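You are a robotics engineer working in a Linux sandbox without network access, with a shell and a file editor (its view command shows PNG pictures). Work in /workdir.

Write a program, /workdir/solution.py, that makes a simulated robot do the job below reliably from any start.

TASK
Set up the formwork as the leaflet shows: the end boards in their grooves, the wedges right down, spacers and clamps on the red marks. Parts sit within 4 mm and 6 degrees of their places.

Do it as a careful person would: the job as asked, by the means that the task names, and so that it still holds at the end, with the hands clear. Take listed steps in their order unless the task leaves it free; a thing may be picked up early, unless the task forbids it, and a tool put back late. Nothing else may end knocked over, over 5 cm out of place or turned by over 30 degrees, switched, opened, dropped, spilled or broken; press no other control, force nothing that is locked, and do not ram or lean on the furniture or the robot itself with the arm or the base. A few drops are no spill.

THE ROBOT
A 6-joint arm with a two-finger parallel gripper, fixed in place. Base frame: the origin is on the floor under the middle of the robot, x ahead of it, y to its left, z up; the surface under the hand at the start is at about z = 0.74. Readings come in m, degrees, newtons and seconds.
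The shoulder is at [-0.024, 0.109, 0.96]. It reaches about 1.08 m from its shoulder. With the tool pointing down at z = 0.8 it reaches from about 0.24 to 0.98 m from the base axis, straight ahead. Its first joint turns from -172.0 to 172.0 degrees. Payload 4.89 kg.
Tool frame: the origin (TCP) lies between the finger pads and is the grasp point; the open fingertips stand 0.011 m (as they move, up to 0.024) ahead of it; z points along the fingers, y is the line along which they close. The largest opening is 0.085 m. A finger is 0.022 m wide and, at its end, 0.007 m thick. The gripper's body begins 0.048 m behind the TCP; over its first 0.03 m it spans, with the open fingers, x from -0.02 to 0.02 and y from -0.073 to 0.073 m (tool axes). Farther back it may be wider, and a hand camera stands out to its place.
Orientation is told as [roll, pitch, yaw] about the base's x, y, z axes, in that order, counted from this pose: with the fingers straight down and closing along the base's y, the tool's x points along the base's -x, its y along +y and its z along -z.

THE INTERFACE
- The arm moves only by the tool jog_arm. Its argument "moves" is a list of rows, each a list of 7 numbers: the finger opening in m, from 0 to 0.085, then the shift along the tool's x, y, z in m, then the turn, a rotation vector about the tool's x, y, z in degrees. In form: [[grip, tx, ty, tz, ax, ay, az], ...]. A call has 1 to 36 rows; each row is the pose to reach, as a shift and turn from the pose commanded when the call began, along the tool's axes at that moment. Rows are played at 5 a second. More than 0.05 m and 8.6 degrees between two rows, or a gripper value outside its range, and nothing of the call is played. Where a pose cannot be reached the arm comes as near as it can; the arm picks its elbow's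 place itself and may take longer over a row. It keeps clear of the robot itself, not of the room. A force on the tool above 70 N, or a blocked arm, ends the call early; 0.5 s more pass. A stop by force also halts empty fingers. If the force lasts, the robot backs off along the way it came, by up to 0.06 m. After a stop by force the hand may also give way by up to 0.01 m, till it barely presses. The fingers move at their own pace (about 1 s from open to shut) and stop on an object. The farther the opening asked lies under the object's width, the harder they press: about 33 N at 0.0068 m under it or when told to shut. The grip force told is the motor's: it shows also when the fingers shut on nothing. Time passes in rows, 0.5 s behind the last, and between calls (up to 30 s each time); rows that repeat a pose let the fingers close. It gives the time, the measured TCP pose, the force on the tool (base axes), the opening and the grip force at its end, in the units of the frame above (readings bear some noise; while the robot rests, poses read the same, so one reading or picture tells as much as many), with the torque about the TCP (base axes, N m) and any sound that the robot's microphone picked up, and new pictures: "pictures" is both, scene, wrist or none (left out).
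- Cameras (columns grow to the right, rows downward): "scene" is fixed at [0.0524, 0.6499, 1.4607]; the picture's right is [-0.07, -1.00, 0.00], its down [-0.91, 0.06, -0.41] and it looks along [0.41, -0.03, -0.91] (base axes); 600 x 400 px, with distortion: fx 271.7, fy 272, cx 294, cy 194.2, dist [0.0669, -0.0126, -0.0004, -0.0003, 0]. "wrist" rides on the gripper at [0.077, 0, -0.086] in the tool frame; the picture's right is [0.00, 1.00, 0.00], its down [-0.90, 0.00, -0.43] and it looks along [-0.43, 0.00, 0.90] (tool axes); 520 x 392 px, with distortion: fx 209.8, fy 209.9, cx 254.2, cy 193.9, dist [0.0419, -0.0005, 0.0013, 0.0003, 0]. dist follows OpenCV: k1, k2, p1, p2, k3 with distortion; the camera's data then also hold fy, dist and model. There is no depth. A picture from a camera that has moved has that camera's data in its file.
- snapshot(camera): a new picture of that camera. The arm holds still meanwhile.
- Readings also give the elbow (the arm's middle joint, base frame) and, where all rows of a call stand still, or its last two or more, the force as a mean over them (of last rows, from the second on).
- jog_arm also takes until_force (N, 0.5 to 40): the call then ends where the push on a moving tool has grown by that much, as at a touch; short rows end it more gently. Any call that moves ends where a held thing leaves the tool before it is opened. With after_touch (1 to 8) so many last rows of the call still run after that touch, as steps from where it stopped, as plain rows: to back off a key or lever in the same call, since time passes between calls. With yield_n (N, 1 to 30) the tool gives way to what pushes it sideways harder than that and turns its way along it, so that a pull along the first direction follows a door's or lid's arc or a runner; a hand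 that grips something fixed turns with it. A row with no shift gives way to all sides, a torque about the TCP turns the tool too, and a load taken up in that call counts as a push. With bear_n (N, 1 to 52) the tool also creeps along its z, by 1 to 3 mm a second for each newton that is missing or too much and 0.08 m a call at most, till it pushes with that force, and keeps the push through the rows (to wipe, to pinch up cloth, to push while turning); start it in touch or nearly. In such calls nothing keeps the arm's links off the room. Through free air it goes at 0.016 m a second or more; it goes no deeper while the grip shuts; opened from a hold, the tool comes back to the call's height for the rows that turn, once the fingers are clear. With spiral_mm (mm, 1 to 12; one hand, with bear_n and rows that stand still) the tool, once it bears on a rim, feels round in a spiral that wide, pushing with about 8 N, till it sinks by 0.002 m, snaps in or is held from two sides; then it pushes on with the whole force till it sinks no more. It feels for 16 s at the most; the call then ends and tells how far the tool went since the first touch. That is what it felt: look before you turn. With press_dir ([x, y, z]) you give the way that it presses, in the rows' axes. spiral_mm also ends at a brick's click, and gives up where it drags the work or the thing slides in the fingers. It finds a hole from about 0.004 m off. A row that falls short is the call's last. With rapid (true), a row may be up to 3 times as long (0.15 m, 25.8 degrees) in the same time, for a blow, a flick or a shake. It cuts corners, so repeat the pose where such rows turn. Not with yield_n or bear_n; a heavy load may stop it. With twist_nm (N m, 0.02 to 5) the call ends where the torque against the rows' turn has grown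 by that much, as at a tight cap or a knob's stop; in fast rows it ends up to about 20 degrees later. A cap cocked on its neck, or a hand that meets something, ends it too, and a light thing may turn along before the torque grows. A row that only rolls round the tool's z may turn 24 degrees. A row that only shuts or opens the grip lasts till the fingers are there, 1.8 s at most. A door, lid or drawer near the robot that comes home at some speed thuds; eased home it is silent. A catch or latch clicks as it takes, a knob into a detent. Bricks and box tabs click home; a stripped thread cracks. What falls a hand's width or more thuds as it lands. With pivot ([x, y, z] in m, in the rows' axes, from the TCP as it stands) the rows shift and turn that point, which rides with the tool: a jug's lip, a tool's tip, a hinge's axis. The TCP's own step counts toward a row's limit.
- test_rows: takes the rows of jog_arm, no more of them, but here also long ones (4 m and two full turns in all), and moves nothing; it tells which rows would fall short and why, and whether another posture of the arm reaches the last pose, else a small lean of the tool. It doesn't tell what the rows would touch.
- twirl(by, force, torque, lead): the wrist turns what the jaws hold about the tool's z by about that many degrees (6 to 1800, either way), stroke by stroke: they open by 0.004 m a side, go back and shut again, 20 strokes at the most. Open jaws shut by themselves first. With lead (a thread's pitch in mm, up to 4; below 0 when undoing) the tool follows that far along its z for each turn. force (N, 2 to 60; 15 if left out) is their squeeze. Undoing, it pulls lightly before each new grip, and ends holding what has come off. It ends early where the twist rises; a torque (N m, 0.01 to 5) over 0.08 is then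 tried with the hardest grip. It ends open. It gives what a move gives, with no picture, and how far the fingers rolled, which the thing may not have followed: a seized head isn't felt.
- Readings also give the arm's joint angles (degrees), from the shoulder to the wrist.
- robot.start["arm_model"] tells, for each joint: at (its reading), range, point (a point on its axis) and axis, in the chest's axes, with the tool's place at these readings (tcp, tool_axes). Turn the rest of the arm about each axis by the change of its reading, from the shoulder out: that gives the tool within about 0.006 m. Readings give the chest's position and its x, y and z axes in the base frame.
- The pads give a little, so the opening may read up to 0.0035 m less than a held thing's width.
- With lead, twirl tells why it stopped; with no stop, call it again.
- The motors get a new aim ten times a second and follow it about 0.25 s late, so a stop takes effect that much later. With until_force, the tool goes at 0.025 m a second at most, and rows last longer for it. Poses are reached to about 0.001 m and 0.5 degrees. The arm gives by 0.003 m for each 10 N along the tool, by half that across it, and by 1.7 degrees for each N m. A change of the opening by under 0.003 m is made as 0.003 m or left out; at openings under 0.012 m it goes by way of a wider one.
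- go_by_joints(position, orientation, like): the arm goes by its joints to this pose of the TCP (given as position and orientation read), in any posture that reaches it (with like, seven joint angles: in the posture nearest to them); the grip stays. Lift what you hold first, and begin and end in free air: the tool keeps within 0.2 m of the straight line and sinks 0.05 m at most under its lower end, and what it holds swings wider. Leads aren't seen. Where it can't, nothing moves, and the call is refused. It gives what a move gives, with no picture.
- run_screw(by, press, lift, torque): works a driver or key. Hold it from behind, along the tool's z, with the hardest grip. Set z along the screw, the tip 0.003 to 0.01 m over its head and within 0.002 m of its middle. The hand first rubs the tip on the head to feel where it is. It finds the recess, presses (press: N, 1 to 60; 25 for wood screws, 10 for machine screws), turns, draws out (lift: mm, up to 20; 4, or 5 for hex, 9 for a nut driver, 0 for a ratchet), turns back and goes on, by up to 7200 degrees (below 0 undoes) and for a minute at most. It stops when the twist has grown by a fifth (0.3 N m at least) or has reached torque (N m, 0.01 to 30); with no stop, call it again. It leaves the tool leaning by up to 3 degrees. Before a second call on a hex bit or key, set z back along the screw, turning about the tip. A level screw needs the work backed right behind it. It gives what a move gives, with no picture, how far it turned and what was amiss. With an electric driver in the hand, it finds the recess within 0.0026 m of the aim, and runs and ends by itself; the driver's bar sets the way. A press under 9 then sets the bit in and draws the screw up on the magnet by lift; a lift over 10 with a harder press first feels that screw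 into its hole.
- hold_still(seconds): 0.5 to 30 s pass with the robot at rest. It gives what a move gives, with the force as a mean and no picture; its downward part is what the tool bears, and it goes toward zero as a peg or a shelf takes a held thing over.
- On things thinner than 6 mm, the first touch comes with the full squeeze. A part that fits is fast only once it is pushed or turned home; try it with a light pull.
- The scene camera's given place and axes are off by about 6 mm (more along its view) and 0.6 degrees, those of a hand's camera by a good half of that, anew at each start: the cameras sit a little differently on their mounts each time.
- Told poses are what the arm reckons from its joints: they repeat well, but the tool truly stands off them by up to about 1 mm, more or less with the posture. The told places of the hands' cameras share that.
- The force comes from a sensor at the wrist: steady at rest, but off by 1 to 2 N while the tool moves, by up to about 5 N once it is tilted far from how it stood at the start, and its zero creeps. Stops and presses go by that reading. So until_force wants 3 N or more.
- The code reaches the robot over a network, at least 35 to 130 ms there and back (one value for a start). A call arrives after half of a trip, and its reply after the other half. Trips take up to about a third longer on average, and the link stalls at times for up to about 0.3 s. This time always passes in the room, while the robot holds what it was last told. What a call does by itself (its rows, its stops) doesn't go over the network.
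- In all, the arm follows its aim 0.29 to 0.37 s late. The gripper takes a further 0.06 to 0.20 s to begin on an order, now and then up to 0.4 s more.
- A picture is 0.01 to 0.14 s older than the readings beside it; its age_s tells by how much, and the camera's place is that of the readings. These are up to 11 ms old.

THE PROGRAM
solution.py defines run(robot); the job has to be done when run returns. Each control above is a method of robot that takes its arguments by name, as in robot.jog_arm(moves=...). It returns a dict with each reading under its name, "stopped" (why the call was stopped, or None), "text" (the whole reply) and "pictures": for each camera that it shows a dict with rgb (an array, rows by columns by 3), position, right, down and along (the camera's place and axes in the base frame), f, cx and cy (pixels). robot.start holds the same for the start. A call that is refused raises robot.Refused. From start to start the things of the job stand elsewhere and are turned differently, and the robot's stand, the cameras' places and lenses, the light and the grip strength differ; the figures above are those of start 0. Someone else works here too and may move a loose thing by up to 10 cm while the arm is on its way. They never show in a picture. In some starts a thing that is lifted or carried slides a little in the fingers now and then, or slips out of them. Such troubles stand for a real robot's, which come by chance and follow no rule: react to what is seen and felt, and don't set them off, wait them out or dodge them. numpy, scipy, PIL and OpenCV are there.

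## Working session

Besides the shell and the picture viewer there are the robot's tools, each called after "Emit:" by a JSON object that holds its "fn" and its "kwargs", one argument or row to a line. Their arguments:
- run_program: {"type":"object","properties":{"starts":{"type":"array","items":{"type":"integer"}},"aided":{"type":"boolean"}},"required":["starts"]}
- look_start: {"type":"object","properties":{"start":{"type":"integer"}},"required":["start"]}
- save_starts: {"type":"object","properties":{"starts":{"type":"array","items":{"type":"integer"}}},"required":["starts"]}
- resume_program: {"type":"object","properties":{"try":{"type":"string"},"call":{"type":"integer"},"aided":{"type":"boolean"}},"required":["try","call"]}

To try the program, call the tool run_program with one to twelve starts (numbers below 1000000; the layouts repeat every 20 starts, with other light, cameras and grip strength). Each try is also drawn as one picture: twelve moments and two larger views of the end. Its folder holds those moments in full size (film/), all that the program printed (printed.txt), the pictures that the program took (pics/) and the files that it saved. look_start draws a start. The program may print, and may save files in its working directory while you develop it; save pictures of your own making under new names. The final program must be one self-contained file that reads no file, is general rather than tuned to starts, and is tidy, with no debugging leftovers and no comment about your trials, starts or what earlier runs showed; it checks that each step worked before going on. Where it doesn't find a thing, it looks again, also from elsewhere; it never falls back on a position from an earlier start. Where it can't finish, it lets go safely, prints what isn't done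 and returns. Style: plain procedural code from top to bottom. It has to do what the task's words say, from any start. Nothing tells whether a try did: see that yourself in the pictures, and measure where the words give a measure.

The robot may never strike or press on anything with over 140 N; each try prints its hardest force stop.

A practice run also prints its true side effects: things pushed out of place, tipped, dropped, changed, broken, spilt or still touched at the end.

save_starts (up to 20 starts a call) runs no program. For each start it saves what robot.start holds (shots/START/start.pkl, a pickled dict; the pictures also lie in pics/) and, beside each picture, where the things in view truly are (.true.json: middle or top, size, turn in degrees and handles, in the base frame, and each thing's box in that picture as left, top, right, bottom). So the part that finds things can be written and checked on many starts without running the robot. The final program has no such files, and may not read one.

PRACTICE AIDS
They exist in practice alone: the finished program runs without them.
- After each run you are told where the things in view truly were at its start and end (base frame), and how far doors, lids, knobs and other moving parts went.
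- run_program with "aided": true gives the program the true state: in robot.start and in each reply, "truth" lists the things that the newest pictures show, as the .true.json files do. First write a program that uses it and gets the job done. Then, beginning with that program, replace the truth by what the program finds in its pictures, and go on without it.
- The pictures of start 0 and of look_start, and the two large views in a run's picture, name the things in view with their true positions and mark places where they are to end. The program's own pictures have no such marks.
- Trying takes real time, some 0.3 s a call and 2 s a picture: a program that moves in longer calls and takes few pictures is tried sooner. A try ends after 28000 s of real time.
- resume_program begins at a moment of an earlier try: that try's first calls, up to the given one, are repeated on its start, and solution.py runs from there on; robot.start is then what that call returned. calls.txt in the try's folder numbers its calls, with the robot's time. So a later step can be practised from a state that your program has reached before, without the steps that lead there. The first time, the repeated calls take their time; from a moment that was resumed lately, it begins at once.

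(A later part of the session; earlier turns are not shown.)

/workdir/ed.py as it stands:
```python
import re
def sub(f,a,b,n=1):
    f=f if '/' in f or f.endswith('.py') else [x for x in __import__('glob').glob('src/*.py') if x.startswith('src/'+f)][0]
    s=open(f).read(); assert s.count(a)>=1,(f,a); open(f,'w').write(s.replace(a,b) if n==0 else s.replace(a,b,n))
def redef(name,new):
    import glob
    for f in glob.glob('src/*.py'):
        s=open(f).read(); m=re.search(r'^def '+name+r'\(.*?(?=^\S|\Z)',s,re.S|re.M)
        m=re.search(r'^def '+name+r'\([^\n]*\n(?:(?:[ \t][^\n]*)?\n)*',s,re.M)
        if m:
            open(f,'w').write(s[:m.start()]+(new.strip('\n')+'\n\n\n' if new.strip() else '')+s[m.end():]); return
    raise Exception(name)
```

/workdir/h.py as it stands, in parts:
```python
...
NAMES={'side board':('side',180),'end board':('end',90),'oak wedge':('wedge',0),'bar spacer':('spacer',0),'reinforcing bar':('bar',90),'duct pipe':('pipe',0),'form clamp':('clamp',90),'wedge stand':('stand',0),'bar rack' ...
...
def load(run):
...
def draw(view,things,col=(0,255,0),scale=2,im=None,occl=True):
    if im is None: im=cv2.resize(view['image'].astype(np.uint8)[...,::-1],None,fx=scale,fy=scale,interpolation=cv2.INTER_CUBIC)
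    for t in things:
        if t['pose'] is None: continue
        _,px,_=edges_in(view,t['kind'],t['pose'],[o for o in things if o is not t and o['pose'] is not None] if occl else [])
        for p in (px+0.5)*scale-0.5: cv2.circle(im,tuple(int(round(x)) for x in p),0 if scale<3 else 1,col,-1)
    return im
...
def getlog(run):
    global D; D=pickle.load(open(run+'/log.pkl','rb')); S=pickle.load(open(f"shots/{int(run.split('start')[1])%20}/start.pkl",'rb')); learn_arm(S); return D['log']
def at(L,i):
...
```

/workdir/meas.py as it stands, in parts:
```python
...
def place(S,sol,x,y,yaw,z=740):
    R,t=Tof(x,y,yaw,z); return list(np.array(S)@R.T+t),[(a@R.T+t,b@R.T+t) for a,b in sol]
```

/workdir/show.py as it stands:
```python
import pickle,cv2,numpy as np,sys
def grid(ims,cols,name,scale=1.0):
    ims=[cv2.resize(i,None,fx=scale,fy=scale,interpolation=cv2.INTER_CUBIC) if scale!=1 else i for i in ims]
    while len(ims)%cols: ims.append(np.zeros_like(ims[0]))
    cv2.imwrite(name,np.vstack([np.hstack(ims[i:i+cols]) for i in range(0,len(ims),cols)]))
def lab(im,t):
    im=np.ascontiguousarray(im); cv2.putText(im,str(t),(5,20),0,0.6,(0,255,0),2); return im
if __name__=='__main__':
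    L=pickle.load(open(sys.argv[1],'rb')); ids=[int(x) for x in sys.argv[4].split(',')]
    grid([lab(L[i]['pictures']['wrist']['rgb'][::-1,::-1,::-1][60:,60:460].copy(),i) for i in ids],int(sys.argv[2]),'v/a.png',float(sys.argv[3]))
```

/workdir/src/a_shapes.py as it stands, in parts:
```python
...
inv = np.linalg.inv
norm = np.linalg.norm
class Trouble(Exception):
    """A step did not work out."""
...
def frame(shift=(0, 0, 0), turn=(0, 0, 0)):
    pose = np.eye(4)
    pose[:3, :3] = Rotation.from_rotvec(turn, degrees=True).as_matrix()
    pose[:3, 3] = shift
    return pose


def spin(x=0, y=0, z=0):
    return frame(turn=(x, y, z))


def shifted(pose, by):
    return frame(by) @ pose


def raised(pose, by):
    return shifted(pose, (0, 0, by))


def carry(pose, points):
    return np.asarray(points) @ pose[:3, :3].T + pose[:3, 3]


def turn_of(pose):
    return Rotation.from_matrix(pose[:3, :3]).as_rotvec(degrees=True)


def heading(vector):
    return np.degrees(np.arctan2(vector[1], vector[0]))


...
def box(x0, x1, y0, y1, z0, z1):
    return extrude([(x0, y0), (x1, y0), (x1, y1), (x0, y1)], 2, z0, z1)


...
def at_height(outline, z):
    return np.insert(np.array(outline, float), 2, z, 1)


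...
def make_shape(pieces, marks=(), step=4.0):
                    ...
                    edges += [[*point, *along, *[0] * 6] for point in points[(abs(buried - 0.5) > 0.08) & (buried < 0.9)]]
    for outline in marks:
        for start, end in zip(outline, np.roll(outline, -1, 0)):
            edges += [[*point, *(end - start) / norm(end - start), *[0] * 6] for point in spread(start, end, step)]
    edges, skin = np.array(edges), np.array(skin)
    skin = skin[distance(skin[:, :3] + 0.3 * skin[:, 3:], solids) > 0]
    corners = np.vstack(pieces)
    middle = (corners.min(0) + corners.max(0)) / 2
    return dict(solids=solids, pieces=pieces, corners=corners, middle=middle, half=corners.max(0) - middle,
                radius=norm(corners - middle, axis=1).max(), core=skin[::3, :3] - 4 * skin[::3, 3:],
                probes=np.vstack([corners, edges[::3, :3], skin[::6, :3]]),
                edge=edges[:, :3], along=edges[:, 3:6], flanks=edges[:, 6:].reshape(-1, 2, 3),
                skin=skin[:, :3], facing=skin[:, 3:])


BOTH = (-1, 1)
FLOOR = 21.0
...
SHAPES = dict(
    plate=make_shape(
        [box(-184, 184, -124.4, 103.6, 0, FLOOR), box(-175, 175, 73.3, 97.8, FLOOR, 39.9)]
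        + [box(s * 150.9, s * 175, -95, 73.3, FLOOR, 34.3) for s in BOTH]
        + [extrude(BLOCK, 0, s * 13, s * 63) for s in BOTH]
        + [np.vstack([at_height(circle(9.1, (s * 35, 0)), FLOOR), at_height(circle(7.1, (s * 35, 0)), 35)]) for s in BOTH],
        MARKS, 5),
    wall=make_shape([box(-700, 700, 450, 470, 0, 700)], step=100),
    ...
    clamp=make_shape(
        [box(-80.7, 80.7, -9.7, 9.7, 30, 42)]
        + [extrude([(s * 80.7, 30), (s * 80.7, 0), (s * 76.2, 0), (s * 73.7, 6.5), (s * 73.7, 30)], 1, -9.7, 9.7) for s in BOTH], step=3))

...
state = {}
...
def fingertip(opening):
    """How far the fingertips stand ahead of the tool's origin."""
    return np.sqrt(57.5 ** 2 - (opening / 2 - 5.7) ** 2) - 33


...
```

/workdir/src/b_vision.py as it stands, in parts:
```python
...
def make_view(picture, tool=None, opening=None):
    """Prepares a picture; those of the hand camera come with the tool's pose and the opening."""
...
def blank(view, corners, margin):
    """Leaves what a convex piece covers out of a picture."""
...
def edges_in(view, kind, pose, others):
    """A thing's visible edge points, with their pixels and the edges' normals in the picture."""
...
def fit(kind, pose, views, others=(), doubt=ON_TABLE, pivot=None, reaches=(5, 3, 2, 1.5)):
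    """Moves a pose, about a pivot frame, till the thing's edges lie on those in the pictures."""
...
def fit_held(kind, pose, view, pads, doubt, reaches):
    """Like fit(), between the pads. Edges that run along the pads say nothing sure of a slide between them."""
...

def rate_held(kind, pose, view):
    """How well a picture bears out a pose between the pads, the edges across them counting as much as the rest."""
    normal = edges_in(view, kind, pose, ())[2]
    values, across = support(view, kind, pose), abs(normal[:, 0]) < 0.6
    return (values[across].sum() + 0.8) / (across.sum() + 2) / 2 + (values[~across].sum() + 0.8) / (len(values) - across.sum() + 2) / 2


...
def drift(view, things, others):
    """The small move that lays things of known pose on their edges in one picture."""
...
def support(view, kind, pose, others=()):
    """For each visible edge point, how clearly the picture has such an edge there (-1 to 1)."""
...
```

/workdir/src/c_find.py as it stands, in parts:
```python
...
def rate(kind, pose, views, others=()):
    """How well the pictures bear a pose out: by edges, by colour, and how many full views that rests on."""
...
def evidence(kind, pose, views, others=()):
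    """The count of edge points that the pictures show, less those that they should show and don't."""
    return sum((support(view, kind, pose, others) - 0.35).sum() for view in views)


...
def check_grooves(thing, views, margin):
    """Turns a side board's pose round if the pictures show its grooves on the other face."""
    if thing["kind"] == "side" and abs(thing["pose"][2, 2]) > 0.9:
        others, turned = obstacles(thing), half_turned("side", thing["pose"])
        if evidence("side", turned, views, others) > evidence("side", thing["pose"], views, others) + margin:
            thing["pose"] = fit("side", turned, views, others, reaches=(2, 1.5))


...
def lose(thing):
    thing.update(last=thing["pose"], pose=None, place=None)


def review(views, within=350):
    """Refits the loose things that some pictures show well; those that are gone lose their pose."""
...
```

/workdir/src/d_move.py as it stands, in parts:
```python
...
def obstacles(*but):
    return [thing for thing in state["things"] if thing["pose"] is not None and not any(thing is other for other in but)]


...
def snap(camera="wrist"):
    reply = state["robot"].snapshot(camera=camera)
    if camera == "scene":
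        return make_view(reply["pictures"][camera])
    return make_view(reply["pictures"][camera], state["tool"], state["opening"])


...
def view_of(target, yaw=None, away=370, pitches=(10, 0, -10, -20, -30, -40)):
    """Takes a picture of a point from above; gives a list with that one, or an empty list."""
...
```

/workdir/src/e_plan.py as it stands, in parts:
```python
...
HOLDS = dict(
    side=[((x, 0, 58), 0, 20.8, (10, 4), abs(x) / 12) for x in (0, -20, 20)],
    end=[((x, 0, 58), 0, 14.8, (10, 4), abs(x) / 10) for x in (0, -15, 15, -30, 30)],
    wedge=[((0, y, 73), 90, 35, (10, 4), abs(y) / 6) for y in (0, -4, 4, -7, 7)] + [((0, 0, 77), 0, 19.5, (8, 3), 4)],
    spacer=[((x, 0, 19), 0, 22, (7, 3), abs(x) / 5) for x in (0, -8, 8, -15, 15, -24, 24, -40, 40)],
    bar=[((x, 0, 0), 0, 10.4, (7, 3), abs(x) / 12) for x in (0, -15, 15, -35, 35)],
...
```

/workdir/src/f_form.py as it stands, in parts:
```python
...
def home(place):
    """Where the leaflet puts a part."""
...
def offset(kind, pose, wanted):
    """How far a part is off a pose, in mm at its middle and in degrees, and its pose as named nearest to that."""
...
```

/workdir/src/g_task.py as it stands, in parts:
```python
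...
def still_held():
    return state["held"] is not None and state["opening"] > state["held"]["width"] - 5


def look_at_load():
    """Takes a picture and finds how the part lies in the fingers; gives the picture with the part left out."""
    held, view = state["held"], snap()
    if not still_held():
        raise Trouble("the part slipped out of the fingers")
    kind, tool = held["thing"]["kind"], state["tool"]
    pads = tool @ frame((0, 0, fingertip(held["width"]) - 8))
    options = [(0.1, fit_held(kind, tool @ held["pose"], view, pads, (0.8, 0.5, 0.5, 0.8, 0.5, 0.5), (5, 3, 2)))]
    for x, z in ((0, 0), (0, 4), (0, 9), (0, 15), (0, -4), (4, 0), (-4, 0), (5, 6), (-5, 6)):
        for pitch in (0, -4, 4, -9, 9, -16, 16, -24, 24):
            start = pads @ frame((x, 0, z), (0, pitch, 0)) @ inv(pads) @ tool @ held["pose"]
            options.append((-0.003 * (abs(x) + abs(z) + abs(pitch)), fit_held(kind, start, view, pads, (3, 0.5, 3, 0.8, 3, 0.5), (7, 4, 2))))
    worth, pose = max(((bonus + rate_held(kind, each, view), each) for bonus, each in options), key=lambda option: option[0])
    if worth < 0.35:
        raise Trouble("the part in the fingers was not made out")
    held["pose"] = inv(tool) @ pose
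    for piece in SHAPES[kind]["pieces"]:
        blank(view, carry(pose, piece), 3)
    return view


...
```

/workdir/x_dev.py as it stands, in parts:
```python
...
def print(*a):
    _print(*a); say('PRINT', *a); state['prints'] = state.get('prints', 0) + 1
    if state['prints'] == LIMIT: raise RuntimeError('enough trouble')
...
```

View /workdir/v/a.png

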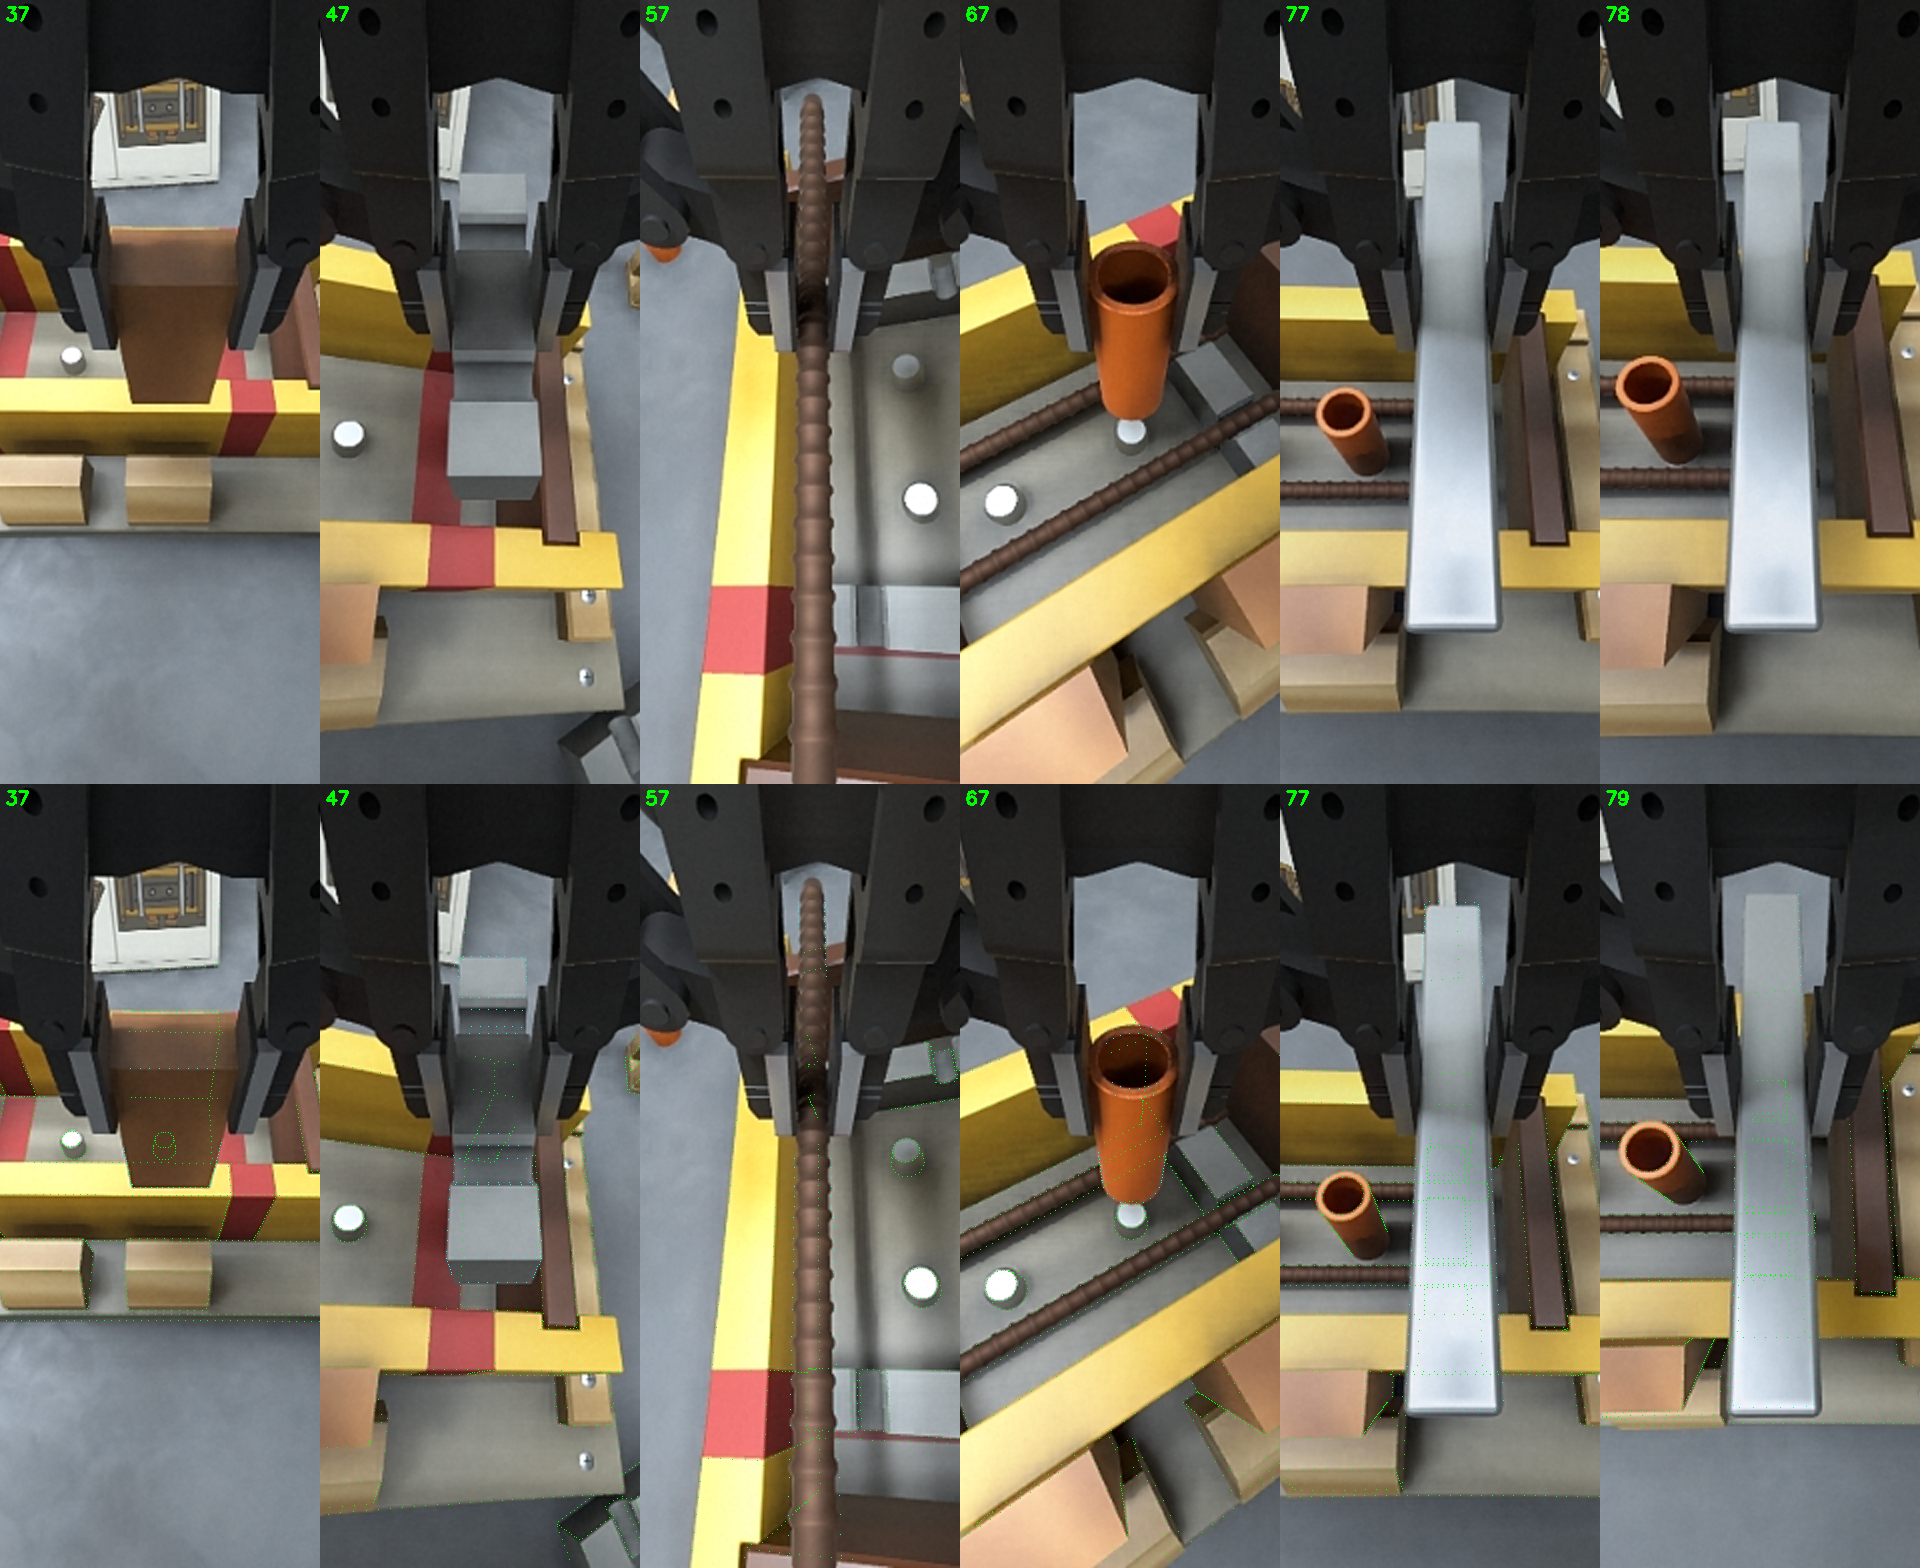

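```bash
cd /workdir && cat > t16.py <<'EOF'
# dataset of held pictures with ground truth in-hand poses
exec(open('h.py').read())
out=[]
for run in sorted(sum((glob.glob(f'runs/{r}*') for r in sys.argv[1:]),[])):
  L=getlog(run); n=0; lastG=None
  for i,e in enumerate(L):
    h=e['held']
    if not h: n=0; continue
    k=h['thing']['kind']; v=at(L,i); n+=1
    if n>3 or e['opening']<h['width']-5: continue
    c=[t for t in e['truth'] or [] if NAMES.get(t['name'],[0])[0]==k]
    if not c: continue
    p=e['tool']@h['pose']; mid=SHAPES[k]['middle']; m=carry(p,mid)
    t=min(c,key=lambda t:norm(np.array(t['centre'])*1000-m)); ctr=np.array(t['centre'])*1000
    pads=e['tool']@frame((0,0,fingertip(h['width'])-8))
    best=None
    for pitch in np.arange(-20,20.1,0.5):
        q=pads@spin(y=pitch)@inv(pads)@p; tilt=np.degrees(np.arccos(abs(q[2,2]))) if k!='bar' else np.degrees(np.arccos(abs(q[2,0])))
        d=e['tool'][:3,:3].T@(ctr-carry(q,mid)); cost=max(0,abs(tilt-t['tilt'])-0.5)+0.02*abs(pitch)+0.3*abs(d[0])
        if best is None or cost<best[0]: best=cost,shifted(q,e['tool'][:3,:3]@(d*(0.6,0,0.8)))
    G=fit_held(k,best[1],v,pads,(0.8,0.5,0.5,0.8,0.4,0.5),(4,3,2))
    d=e['tool'][:3,:3].T@(ctr-carry(G,mid))
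    if norm(d[::2])<2.2: out.append(dict(run=run,i=i,e={x:e[x] for x in('pic','tool','opening','mount','table')},kind=k,width=h['width'],G=inv(e['tool'])@G))
    else: print(run,i,k,d)
pickle.dump(out,open('held.pkl','wb')); import collections; print(collections.Counter(o['kind'] for o in out))
EOF
python t16.py 009
python - <<'EOF'
from ed import *
redef('rate_held','''
def held_evidence(kind, pose, view):
    """Like evidence(), between the pads, where the few edges that run across them say the most."""
    normal = edges_in(view, kind, pose, ())[2]
    return ((support(view, kind, pose) - 0.35) * np.where(abs(normal[:, 0]) < 0.6, 1, LONG)).sum() * SHAPES[kind]["step"] / 3
''')
sub('a','return dict(solids=solids, pieces','return dict(step=step, solids=solids, pieces')
sub('b','def held_evidence','LONG = 0.2\n\n\ndef held_evidence')
redef('look_at_load','''
def surprise(change, usual, jump, scale):
    """What speaks against a change: it is either within the usual play, or a jump."""
    return min((change / usual) ** 2 / 2, jump + abs(change) / scale)


def find_in_hand(view, touched):
    """The held part's pose in a picture. It may have sunk between the pads, or swung about them, chiefly after a touch."""
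    held, tool = state["held"], view["tool"]
    kind, before = held["thing"]["kind"], tool @ held["pose"]
    pads = tool @ frame((0, 0, fingertip(held["width"]) - 8)) @ spin(y=np.degrees(np.arctan2(-tool[2, 0], -tool[2, 2])))
    best = -np.inf, None
    for sink in (0, 2.5, 5, 8, 11, 15, -3, -7):
        for swing in (0, -3, 3, -6, 6, -10, 10, -15, 15, -21, 21, -28, 28):
            start = pads @ frame((0, 0, sink), (0, swing, 0)) @ inv(pads) @ before
            pose = fit_held(kind, start, view, pads, (0.8, 0.5, 1.5 if sink else 0.5, 0.8, 1.5 if swing else 0.4, 0.5), (5, 3, 2))
            change = inv(pads) @ pose @ inv(before) @ pads
            aside, _, down = change[:3, 3]
            against = (surprise(aside, 1.2, 2, 1) + surprise(down, 1, 1 if touched or down > 0 else 4, 8)
                       + surprise(turn_of(change)[1], 1, 1 if touched else 2.5, 8))
            best = max(best, (held_evidence(kind, pose, view) - PRIOR * against, pose), key=lambda option: option[0])
    return best[1]


PRIOR = 1.0


def look_at_load(touched=False):
    """Takes a picture and finds how the part lies in the fingers; gives the picture with the part left out."""
    held, view = state["held"], snap()
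    if not still_held():
        raise Trouble("the part slipped out of the fingers")
    kind, pose = held["thing"]["kind"], find_in_hand(view, touched)
    if support(view, kind, pose).mean() < 0.3:
        raise Trouble("the part in the fingers was not made out")
    held["pose"] = inv(view["tool"]) @ pose
    for piece in SHAPES[kind]["pieces"]:
        blank(view, carry(pose, piece), 3)
    return view
''')
EOF
cat > t17.py <<'EOF'
exec(open('h.py').read())
import collections
from multiprocessing import Pool
for a in sys.argv[2:]: exec(a)
DS=pickle.load(open('held.pkl','rb')); cnt=collections.Counter(); sel=[]
for o in DS[::-1]:
    key=o['kind'],o['run']; cnt[key]+=1
    if cnt[key]<=4 or (o['run'].endswith('t0') and o['i'] in (32,33,22)): sel.append(o)
if sys.argv[1]!='all': sel=[o for o in sel if o['kind'] in sys.argv[1].split(',')]
P=[(0,0,0),(3,0,0),(7,0,0),(12,0,0),(0,5,1),(0,-12,1),(-3,-6,1),(5,4,0)]
def job(o):
    e=o['e']; state.update(mount=e['mount'],table=e['table']); v=make_view(e['pic'],e['tool'],e['opening']); k=o['kind']; rng=np.random.default_rng(o['i']); res=[]
    pads=frame((0,0,fingertip(o['width'])-8))@spin(y=np.degrees(np.arctan2(-e['tool'][2,0],-e['tool'][2,2])))
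    for s,p,t in P:
        n=rng.normal(size=3)*(0.7,0.5,0.3)
        state['held']=dict(thing=dict(kind=k),width=o['width'],pose=pads@inv(frame((n[0],0,s+n[1]),(0,p+n[2],0)))@inv(pads)@o['G'])
        q=inv(e['tool'])@find_in_hand(v,t); C=SHAPES[k]['corners']; res.append(norm(carry(q,C)-carry(o['G'],C),axis=1).max())
    return res
t0=time.time()
with Pool(2) as pool: R=np.array(pool.map(job,sel))
np.set_printoptions(precision=1)
for k in HOLDS:
    m=np.array([o['kind']==k for o in sel])
    if m.any(): print(k,m.sum(),'med',np.median(R[m],0),'max',R[m].max(0),'bad',(R[m]>3).sum(0))
print([(o['run'][-6:],o['i'],o['kind']) for o,r in zip(sel,R) if r[:4].max()>3],'%.0fs'%(time.time()-t0))
EOF
OMP_NUM_THREADS=1 OPENBLAS_NUM_THREADS=1 python t17.py all
```

```text
Counter({'end': 50, 'side': 16, 'wedge': 8, 'spacer': 8, 'bar': 6, 'clamp': 6, 'pipe': 4})
side 16 med [ 0.8  1.8  1.2  1.2  1.5  1.6  3.3 14.6] max [ 1.7  3.4  2.9  3.8  3.9  3.8  8.7 17.1] bad [ 0  1  0  2  2  1  9 12]
end 17 med [1.4 1.4 1.4 1.5 1.7 1.9 2.3 1.9] max [ 3.8  3.3  3.6 13.   3.7 10.3 11.1  6.2] bad [1 1 2 2 3 5 8 4]
wedge 8 med [0.6 0.5 0.5 0.9 0.7 0.6 2.  0.7] max [1.2 2.1 1.4 1.6 1.7 1.3 3.6 1. ] bad [0 0 0 0 0 0 3 0]
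spacer 8 med [1.3 1.3 1.4 1.1 1.8 2.3 1.8 1.9] max [5.9 5.3 5.2 5.1 5.3 5.2 5.7 5.7] bad [3 3 3 3 3 3 3 3]
bar 6 med [ 4.   5.5  5.7  8.2  6.3 11.3 10.3 11.3] max [ 8.9  8.9 11.8 12.1 17.9 25.2 14.6 12.5] bad [3 6 4 5 6 6 5 6]
pipe 4 med [0.6 0.9 0.5 0.5 0.6 1.  0.8 0.4] max [0.8 3.1 0.7 0.8 1.  1.2 1.5 0.7] bad [0 1 0 0 0 0 0 0]
clamp 4 med [ 1.7  3.7  1.9  1.9 13.3  9.2 12.1 10.6] max [15.3 14.5  5.7  7.5 14.1 12.1 13.8 11.9] bad [1 2 1 1 4 3 4 4]
[('start9', 18, 'side'), ('start3', 18, 'side'), ('start3', 17, 'side'), ('start1', 87, 'clamp'), ('start1', 86, 'clamp'), ('start1', 72, 'pipe'), ('start1', 63, 'bar'), ('start1', 62, 'bar'), ('start1', 58, 'bar'), ('start1', 57, 'bar'), ('start1', 53, 'spacer'), ('start1', 52, 'spacer'), ('start1', 32, 'end'), ('start0', 88, 'bar'), ('start0', 87, 'bar'), ('start0', 77, 'spacer'), ('start0', 34, 'end'), ('start0', 32, 'end')] 129s
```

```bash
cd /workdir && cat > t18.py <<'EOF'
exec(open('h.py').read())
DS=pickle.load(open('held.pkl','rb')); ims=[]
for key in sys.argv[1:]:
    r,i=key.split(':'); o=[o for o in DS if o['run'].endswith('start'+r) and o['i']==int(i)][0]
    e=o['e']; state.update(mount=e['mount'],table=e['table']); v=make_view(e['pic'],e['tool'],e['opening']); k=o['kind']
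    state['held']=dict(thing=dict(kind=k),width=o['width'],pose=o['G']); q=find_in_hand(v,0); G=e['tool']@o['G']
    pads=e['tool']@frame((0,0,fingertip(o['width'])-8)); ch=inv(pads)@q@inv(G)@pads
    def parts(p):
        _,px,n=edges_in(v,k,p,()); s=support(v,k,p); a=abs(n[:,0])<0.6
        return 'cross %d %.2f long %d %.2f'%(a.sum(),s[a].mean(),(~a).sum(),s[~a].mean())
    print(key,k,ch[:3,3],turn_of(ch),'G:',parts(G),'%.1f'%held_evidence(k,G,v),' Q:',parts(q),'%.1f'%held_evidence(k,q,v))
    im=cv2.resize(e['pic']['rgb'][...,::-1],None,fx=3,fy=3,interpolation=cv2.INTER_CUBIC)
    im=draw(v,[dict(kind=k,pose=G)],(0,255,0),3,im); im=draw(v,[dict(kind=k,pose=q)],(0,0,255),3,im); ims.append(lab(im[::-1,::-1][100:,680:910].copy(),key))
grid(ims,8,'v/a.png')
EOF
python t18.py 1:52 1:53 0:77 1:32 0:34 1:86 1:87 1:57
```

```text
1:52 spacer [ 0.5  -0.08 -0.37] [-0.04  4.64  0.16] G: cross 94 0.53 long 40 0.69 16.3  Q: cross 88 0.71 long 37 0.78 29.2
1:53 spacer [ 0.54  0.1  -0.4 ] [-0.01  4.04 -0.06] G: cross 94 0.59 long 39 0.67 21.2  Q: cross 89 0.75 long 34 0.87 32.9
0:77 spacer [-0.14 -0.06 -0.15] [ 0.27 -5.03  0.1 ] G: cross 84 0.26 long 51 0.76 -3.0  Q: cross 83 0.74 long 52 0.78 31.0
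1:32 end [-0.5  -0.03  1.3 ] [-0.03  0.3   0.02] G: cross 12 0.50 long 33 0.72 4.2  Q: cross 12 0.82 long 36 0.80 8.9
0:34 end [-0.47 -0.01  3.03] [0.12 0.28 0.02] G: cross 12 0.51 long 39 0.71 4.8  Q: cross 12 0.75 long 40 0.88 9.1
1:86 clamp [ 0.62  0.   11.13] [-0.    1.38  0.04] G: cross 12 0.45 long 67 0.71 6.1  Q: cross 18 0.67 long 65 0.90 13.0
1:87 clamp [-0.01  0.02  0.52] [-0.02 -0.14 -0.03] G: cross 12 0.68 long 67 0.75 9.4  Q: cross 12 0.72 long 66 0.78 10.1
1:57 bar [0.   0.01 0.02] [-0.01 -0.01  0.01] G: cross 0 nan long 81 0.67 5.2  Q: cross 0 nan long 81 0.67 5.2/workdir/t18.py:10: RuntimeWarning: Mean of empty slice.
  return 'cross %d %.2f long %d %.2f'%(a.sum(),s[a].mean(),(~a).sum(),s[~a].mean())
numpy/_core/_methods.py:144: RuntimeWarning: invalid value encountered in scalar divide
  ret = ret.dtype.type(ret / rcount)
```

View /workdir/v/a.png

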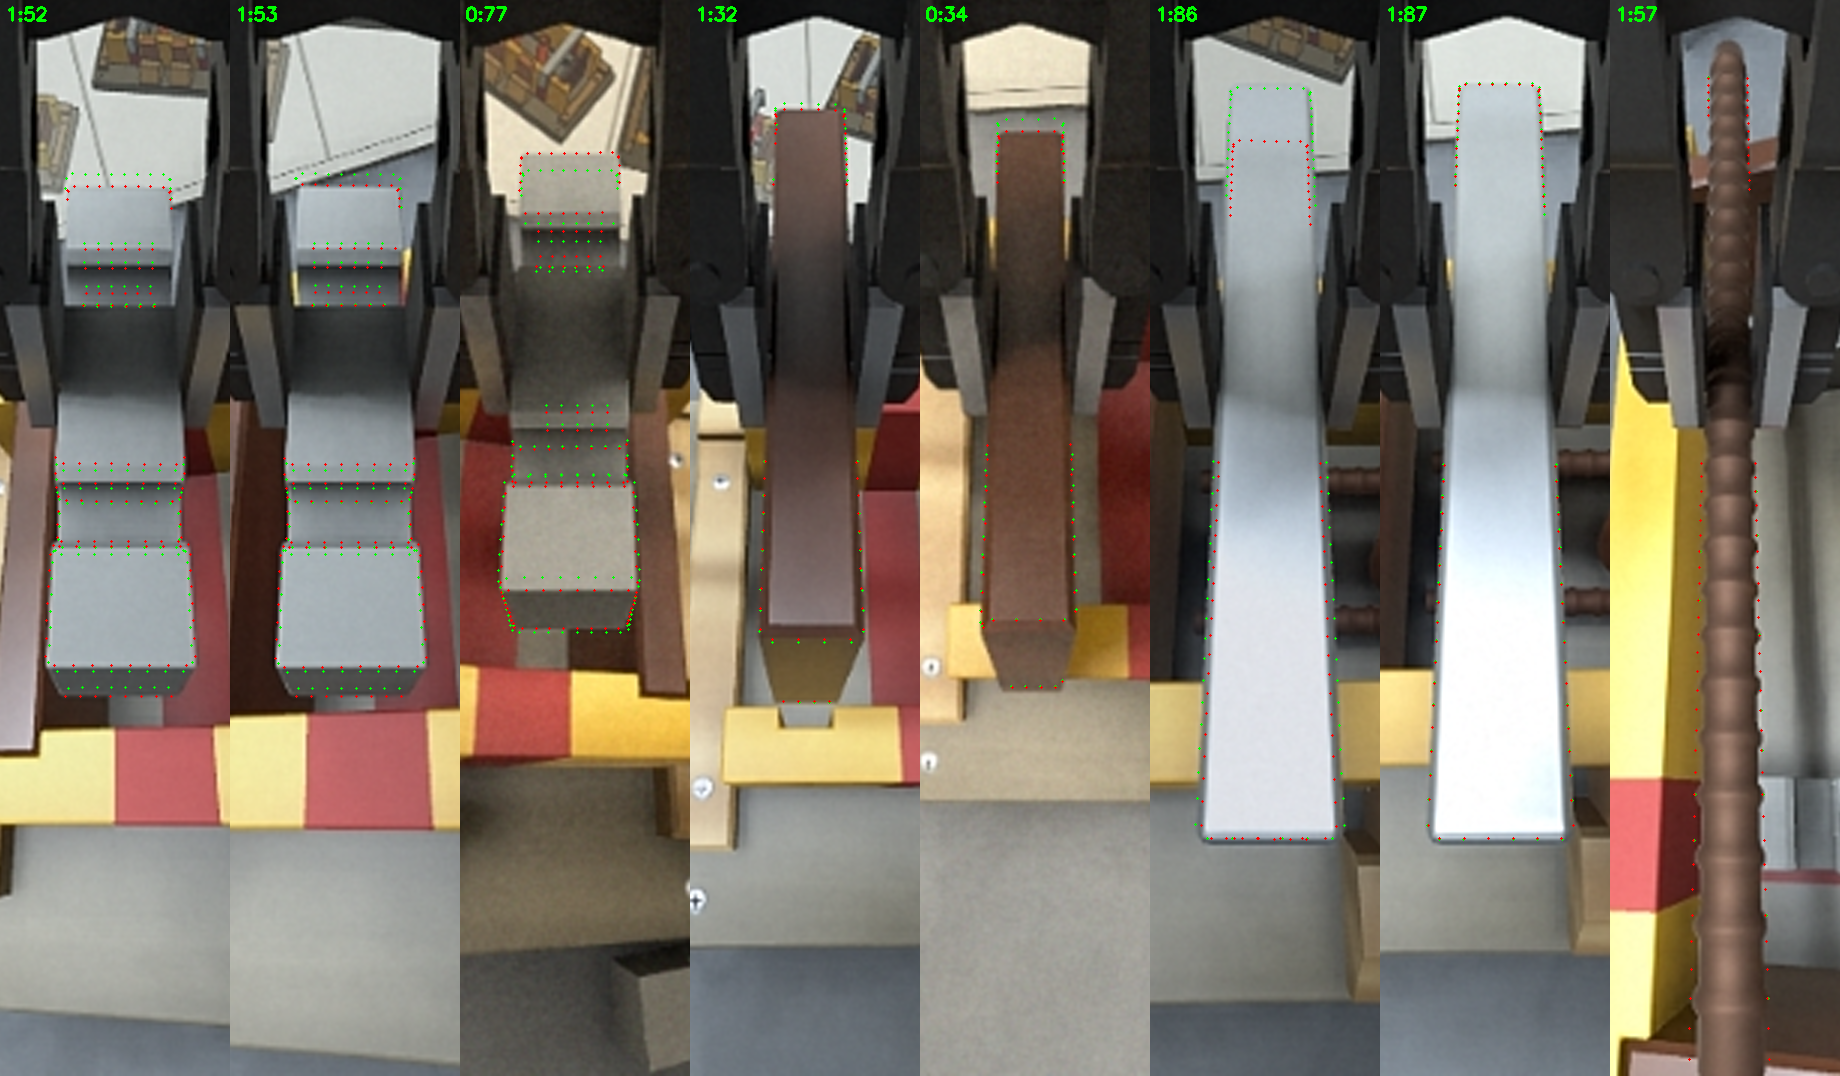

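```bash
cd /workdir && python - <<'EOF'
from ed import *
sub('a','''for s in BOTH], step=3))''','''for s in BOTH],
        [at_height([(-79.7, -8.7), (79.7, -8.7), (79.7, 8.7), (-79.7, 8.7)], 42)], 3))''')
sub('a','box(-80.7, 80.7, -9.7, 9.7, 30, 42)','box(-80.9, 80.9, -9.9, 9.9, 30, 41.9)')
sub('a','(s * 80.7, 30), (s * 80.7, 0)','(s * 80.9, 30), (s * 80.9, 0)')
sub('a','(s * 73.7, 30)], 1, -9.7, 9.7)','(s * 73.7, 30)], 1, -9.9, 9.9)')
redef('held_evidence','''
def held_evidence(kind, pose, view):
    """Like evidence(), between the pads, where the few edges that run across them say the most."""
    values, across = support(view, kind, pose) - 0.35, abs(edges_in(view, kind, pose, ())[2][:, 0]) < 0.6
    return values[across].sum() * SHAPES[kind]["step"] / 3 + LONG * values[~across].sum() / (len(values) - across.sum() + 5)
''')
sub('b','LONG = 0.2','LONG = 8')
sub('t16.py',"    d=e['tool'][:3,:3].T@(ctr-carry(G,mid))\n","""    if k in('side','end','spacer','wedge','pipe'):
        state['held']=dict(h,pose=inv(e['tool'])@G,poses=[inv(e['tool'])@G]); Q=find_in_hand(v,1)
        if norm(ctr-carry(Q,mid))<2.6: G=Q
    d=e['tool'][:3,:3].T@(ctr-carry(G,mid))
""")
sub('t16.py',"norm(d[::2])<2.2","norm(d[::2])<2.6")
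EOF
python t16.py 009;  export OMP_NUM_THREADS=1 OPENBLAS_NUM_THREADS=1; python t17.py all
```

```text
Counter({'end': 50, 'side': 16, 'wedge': 8, 'spacer': 8, 'bar': 6, 'clamp': 6, 'pipe': 4})
side 16 med [ 0.4  1.7  0.8  1.2  1.2  1.2  1.2 14.9] max [ 1.8  3.2  2.2  3.8 23.5  2.5  7.8 17.9] bad [ 0  1  0  3  2  0  6 12]
end 17 med [0.5 0.5 0.6 0.8 1.  0.9 0.8 0.9] max [3.8 3.3 3.6 3.3 3.6 7.9 8.4 7.2] bad [1 1 1 1 1 2 3 3]
wedge 8 med [0.6 0.5 0.4 0.8 0.4 0.5 0.8 0.6] max [1.2 2.1 1.6 1.5 1.7 1.3 3.3 1. ] bad [0 0 0 0 0 0 1 0]
spacer 8 med [0.5 0.4 0.3 0.4 0.6 0.6 0.4 0.4] max [1.3 2.2 1.  0.6 1.2 1.5 0.9 1.1] bad [0 0 0 0 0 0 0 0]
bar 6 med [ 1.3  3.3  7.2 11.9  4.6 20.6 13.9 11.9] max [ 6.9  8.9 11.8 13.4 11.3 26.1 14.6 13.2] bad [1 4 5 6 6 6 6 6]
pipe 4 med [0.3 0.9 0.5 0.6 0.6 0.9 0.6 0.4] max [0.8 2.8 0.7 0.9 1.  1.2 1.5 2.3] bad [0 0 0 0 0 0 0 0]
clamp 4 med [ 0.8  3.4  1.6  1.3 10.   1.4  5.8  8.7] max [ 1.5 11.5 21.8  1.5 13.8  5.3 14.3 11.2] bad [0 2 1 0 3 1 4 4]
[('start9', 18, 'side'), ('start3', 22, 'side'), ('start3', 18, 'side'), ('start3', 17, 'side'), ('start1', 87, 'clamp'), ('start1', 86, 'clamp'), ('start1', 63, 'bar'), ('start1', 62, 'bar'), ('start1', 58, 'bar'), ('start1', 57, 'bar'), ('start0', 88, 'bar'), ('start0', 87, 'bar'), ('start0', 34, 'end')] 136s
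```

```bash
cd /workdir && python - <<'EOF'
from ed import *
redef('inspect','''
def refit_set(thing, views):
    """Refits a part that is set: right down where it was let go, unless the pictures clearly show it standing higher."""
    kind, others, start = thing["kind"], obstacles(thing), thing["let_go"]
    pivot = frame(carry(start, SHAPES[kind]["middle"]), turn_of(state["plate"]["pose"]))
    slack = 0.3 if kind == "end" else 2.5
    down = fit(kind, start, views, others, (slack, slack, 0.03, 0.03, 0.03, slack), pivot, (4, 3, 2, 1.5))
    best = evidence(kind, down, views, others) * 1.15 + MARGIN, down
    for rise in (4, 9, 15) if kind in PRESSED else ():
        high = fit(kind, raised(start, rise), views, others, (1, 1, 3, 2, 1, 1), pivot, (4, 3, 2, 1.5))
        if high[2, 3] > down[2, 3] + 2.5:
            best = max(best, (evidence(kind, high, views, others), high), key=lambda option: option[0])
    thing["pose"] = best[1]
    check_grooves(thing, views, 8)
    edges, _, amount = rate(kind, thing["pose"], views, others)
    if amount > 0.3 and edges < 0.25:
        lose(thing)


MARGIN = 5
PRESSED = ("end", "wedge", "clamp")


def inspect():
    """Looks into the form from two places and refits the parts that are set; those not seen there lose their place."""
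    plate = state["plate"]["pose"]
    views = [view for x in (50, -50) for view in view_of(carry(plate, (x, -5, FLOOR)), heading(plate[:3, 1]), 255, [12])]
    if not views:
        raise Trouble("the form cannot be seen")
    for view in views:
        view["told"] = inv(drift(view, [state["plate"]], obstacles(state["plate"]))) @ view["told"]
    for thing in obstacles():
        if thing["place"]:
            refit_set(thing, views)
    review(views)
''')
EOF
cat > t19.py <<'EOF'
exec(open('h.py').read())
np.set_printoptions(precision=1)
low=float(sys.argv[2]) if len(sys.argv)>2 else 0
for run in sorted(glob.glob('runs/'+sys.argv[1]+'*')):
  L=getlog(run); print(run); seen={}
  for i in range(len(L)-1):
    e=L[i]
    if e['held'] or L[i+1]['held'] or not any(t['place'] for t in e['things']): continue
    at(L,i); P=state['plate']['pose']; a=carry(inv(P),e['tool'][:3,3]); b=carry(inv(P),L[i+1]['tool'][:3,3])
    if abs(a[0]-50)>3 or abs(b[0]+50)>3: continue
    V=[at(L,i+1),at(L,i)]
    for t in state['things']:
        if t['place']: t['pose']=t['let_go']=t.get('let_go',raised(home(t['place']),-low) if t['kind'] in PRESSED else home(t['place']))
    for v in V: v["told"] = inv(drift(v, [state["plate"]], obstacles(state["plate"]))) @ v["told"]
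    t0=time.time()
    for t in obstacles():
        if t['place']:
            pl=t['place']; refit_set(t,V)
            if t['pose'] is None: print('LOST',i,pl); continue
            d=inv(P)@t['pose']; h=inv(P)@home(pl); m=SHAPES[t['kind']]['middle']
            seen.setdefault(pl,[]).append(np.r_[carry(d,m)-carry(h,m),offset(t['kind'],t['pose'],home(pl))[1],10*np.array(rate(t['kind'],t['pose'],V,obstacles(t)))])
  for pl,a in seen.items(): a=np.array(a); print('  ',pl,len(a),'min',a.min(0),'max',a.max(0))
  print('%.1fs'%(time.time()-t0))
EOF
python t19.py 009
```

```text
runs/009_start0
   ('side', 1) 12 min [-0.3  0.   0.   0.   8.2  7.1 14.3] max [ 0.1  0.2  0.   0.1  8.6  7.9 20.1]
   ('side', -1) 11 min [-0.1 -1.8  0.   0.   8.4  8.  14.9] max [ 0.2  0.9  0.   0.2  8.8  8.3 20.1]
   ('end', 1) 10 min [-0.5 -0.2 -0.   0.   7.   3.4 14.1] max [-0.3  0.3 -0.   0.1  7.6  5.1 15.1]
   ('end', -1) 8 min [-0.2 -0.2 -0.   0.1  8.3  4.8 14.7] max [-0.1  0.2 -0.   0.2  8.5  7.4 15.3]
   ('wedge', 1) 7 min [ 0.2 -0.1  0.   0.1  7.   9.4 11.3] max [ 0.3  1.4  0.   0.5  7.4  9.9 11.4]
   ('wedge', -1) 6 min [-1.6  0.   0.   0.   6.6  6.7 11.2] max [-1.5  1.3  0.   0.2  7.   7.1 11.2]
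   ('spacer', 1) 5 min [-0.1 -0.1  0.   0.1  6.7  7.4 22.3] max [ 0.   0.7  0.   0.2  6.9  7.9 24.3]
   ('spacer', -1) 4 min [ 1.2 -0.5  0.   0.1  6.7  6.7 22.1] max [ 1.2 -0.4  0.   0.2  7.2  6.9 24.3]
   ('bar', 1) 3 min [ 0.4  0.2 -0.   0.2  7.4  9.6 23.8] max [ 0.5  0.3 -0.   0.3  7.7  9.7 23.9]
1.1s
runs/009_start1
   ('side', 1) 14 min [ 0.2 -1.1  0.   0.2  8.3  7.7 11.3] max [ 0.5 -0.3  0.   0.4  9.   9.3 20.2]
   ('side', -1) 13 min [-0.2 -2.  -0.   0.   8.5  8.3 11.6] max [ 0.2  0.7  0.   0.5  9.   9.6 20.1]
   ('end', 1) 12 min [-0.  -0.  -0.   0.   8.   3.6 14. ] max [ 0.1  0.2 -0.   0.2  8.8  7.8 15.1]
   ('end', -1) 11 min [ 0.5 -0.1 -0.   0.   8.   5.2 14.4] max [ 0.9  0.2 -0.   0.1  8.6  9.1 15.1]
   ('wedge', 1) 10 min [ 0.2 -0.1  0.   0.   7.5  9.  11. ] max [ 0.4  1.3  0.   0.1  7.8  9.7 11.1]
   ('wedge', -1) 9 min [ 0.2 -0.2  0.   0.3  7.4  7.9 11.4] max [ 0.2  0.1  0.   0.6  7.7  8.7 12. ]
   ('spacer', 1) 8 min [-2.3 -0.5 -0.   0.3  6.5  7.3 16.2] max [-2.2 -0.   0.   0.4  7.8  9.1 24.3]
   ('spacer', -1) 7 min [ 2.4 -1.  -0.   1.   6.6  6.2 14.2] max [ 2.5 -0.4  0.   1.   7.8  7.2 24.2]
   ('bar', 1) 6 min [-1.1 -1.3 -0.   0.   7.7  9.2 18.7] max [ 1.  -0.2 -0.   0.3  8.1  9.7 21.7]
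   ('bar', -1) 5 min [-0.9 -0.6 -0.   0.   7.4  9.5 19.7] max [ 0.6 -0.2 -0.   0.3  7.7  9.7 24.4]
   ('pipe', 1) 4 min [ 0.1 -0.1 -0.   0.   9.2  7.7 13.9] max [ 0.2  0.1 -0.   0.   9.3  8.  13.9]
   ('pipe', -1) 3 min [ 0.1 -0.4 -0.   0.   9.4  7.7 13.9] max [ 0.2 -0.3 -0.   0.   9.4  7.9 13.9]
   ('clamp', 1) 2 min [ 2.3  0.7  0.   0.2  8.4  7.7 22.1] max [ 2.3  1.4  0.   0.2  8.5  7.8 22.2]
   ('clamp', -1) 1 min [-0.8 -0.7  0.   0.2  8.9  7.9 22.1] max [-0.8 -0.7  0.   0.2  8.9  7.9 22.1]
2.0s
runs/009_start3
   ('side', 1) 11 min [-1.1 -0.2 -0.   0.   8.3  7.3 15. ] max [ 0.2  0.1  0.   0.1  8.7  7.9 20.4]
   ('side', -1) 10 min [-1.1 -2.2  0.   0.1  8.7  8.3 16.3] max [ 0.2 -1.8  0.   0.1  8.8  8.4 20. ]
   ('end', 1) 9 min [-0.8 -0.1 -0.   0.   7.8  3.4 15.3] max [ 0.3  0.  -0.   0.1  8.   3.6 15.5]
   ('end', -1) 5 min [-0.4 -0.1 -0.   0.   8.1  5.2 14.9] max [ 0.   0.  -0.   0.2  8.4  5.6 15.3]
0.4s
runs/009_start9
   ('side', 1) 12 min [-1.  -0.3 -0.   0.   7.9  7.3 15.6] max [ 0.7 -0.   0.   0.1  8.2  8.1 20.2]
   ('side', -1) 11 min [-1.1 -1.9  0.   0.1  8.3  8.3 15.5] max [ 0.9 -1.8  0.   0.1  8.5  8.5 20.1]
   ('end', 1) 10 min [-0.8 -0.  -0.   0.   7.1  3.6 14.9] max [ 0.2  0.  -0.   0.2  7.5  4.3 15.3]
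   ('end', -1) 5 min [-0.7 -0.1 -0.   0.1  7.5  5.3 15.1] max [ 0.2 -0.   0.   0.1  8.2  5.7 15.4]
0.5s
```

```bash
cd /workdir && python t19.py 009_start[01] 5 | grep -e end -e wedge -e clamp -e LOST
```

```text
   ('end', 1) 10 min [-0.3 -0.9 -1.3  0.4  7.2  3.7  9.8] max [ 0.5  1.5  0.8  1.6  8.   5.1 14.2]
   ('end', -1) 8 min [-1.6 -0.5 -2.   0.2  8.4  4.9  9.6] max [-1.3  0.2 -1.5  0.8  8.7  7.4 10.4]
   ('wedge', 1) 7 min [ 0.3 -0.2  0.3  0.4  7.   9.4 11.3] max [ 0.4  0.9  0.6  0.8  7.3  9.9 11.7]
   ('wedge', -1) 6 min [-0.9  0.3  1.   0.2  6.6  6.8 11.2] max [-0.5  1.2  1.8  1.2  7.   7.  11.3]
   ('end', 1) 12 min [ 0.7 -1.4 -1.3  0.5  8.7  3.6  9.9] max [ 1.1  0.4 -0.3  1.   9.1  7.6 12.2]
   ('end', -1) 11 min [-0.8 -0.4 -1.8  0.5  8.5  5.4 10.2] max [-0.4  0.6 -1.2  0.8  8.6  9.  10.7]
   ('wedge', 1) 10 min [-0.   0.1  0.2  0.1  7.6  9.  11.1] max [ 0.2  0.6  1.2  1.2  7.9  9.7 11.2]
   ('wedge', -1) 9 min [-0.  -0.4  0.1  0.5  7.7  8.4 11.1] max [ 0.2 -0.1  0.3  0.8  8.   9.1 11.7]
   ('clamp', 1) 2 min [ 1.4  1.1  1.3  0.5  8.6  7.8 22.2] max [ 1.5  1.5  1.4  0.5  8.6  7.9 22.3]
   ('clamp', -1) 1 min [ 0.2 -1.   1.4  0.6  9.   7.9 22.3] max [ 0.2 -1.   1.4  0.6  9.   7.9 22.3]
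```

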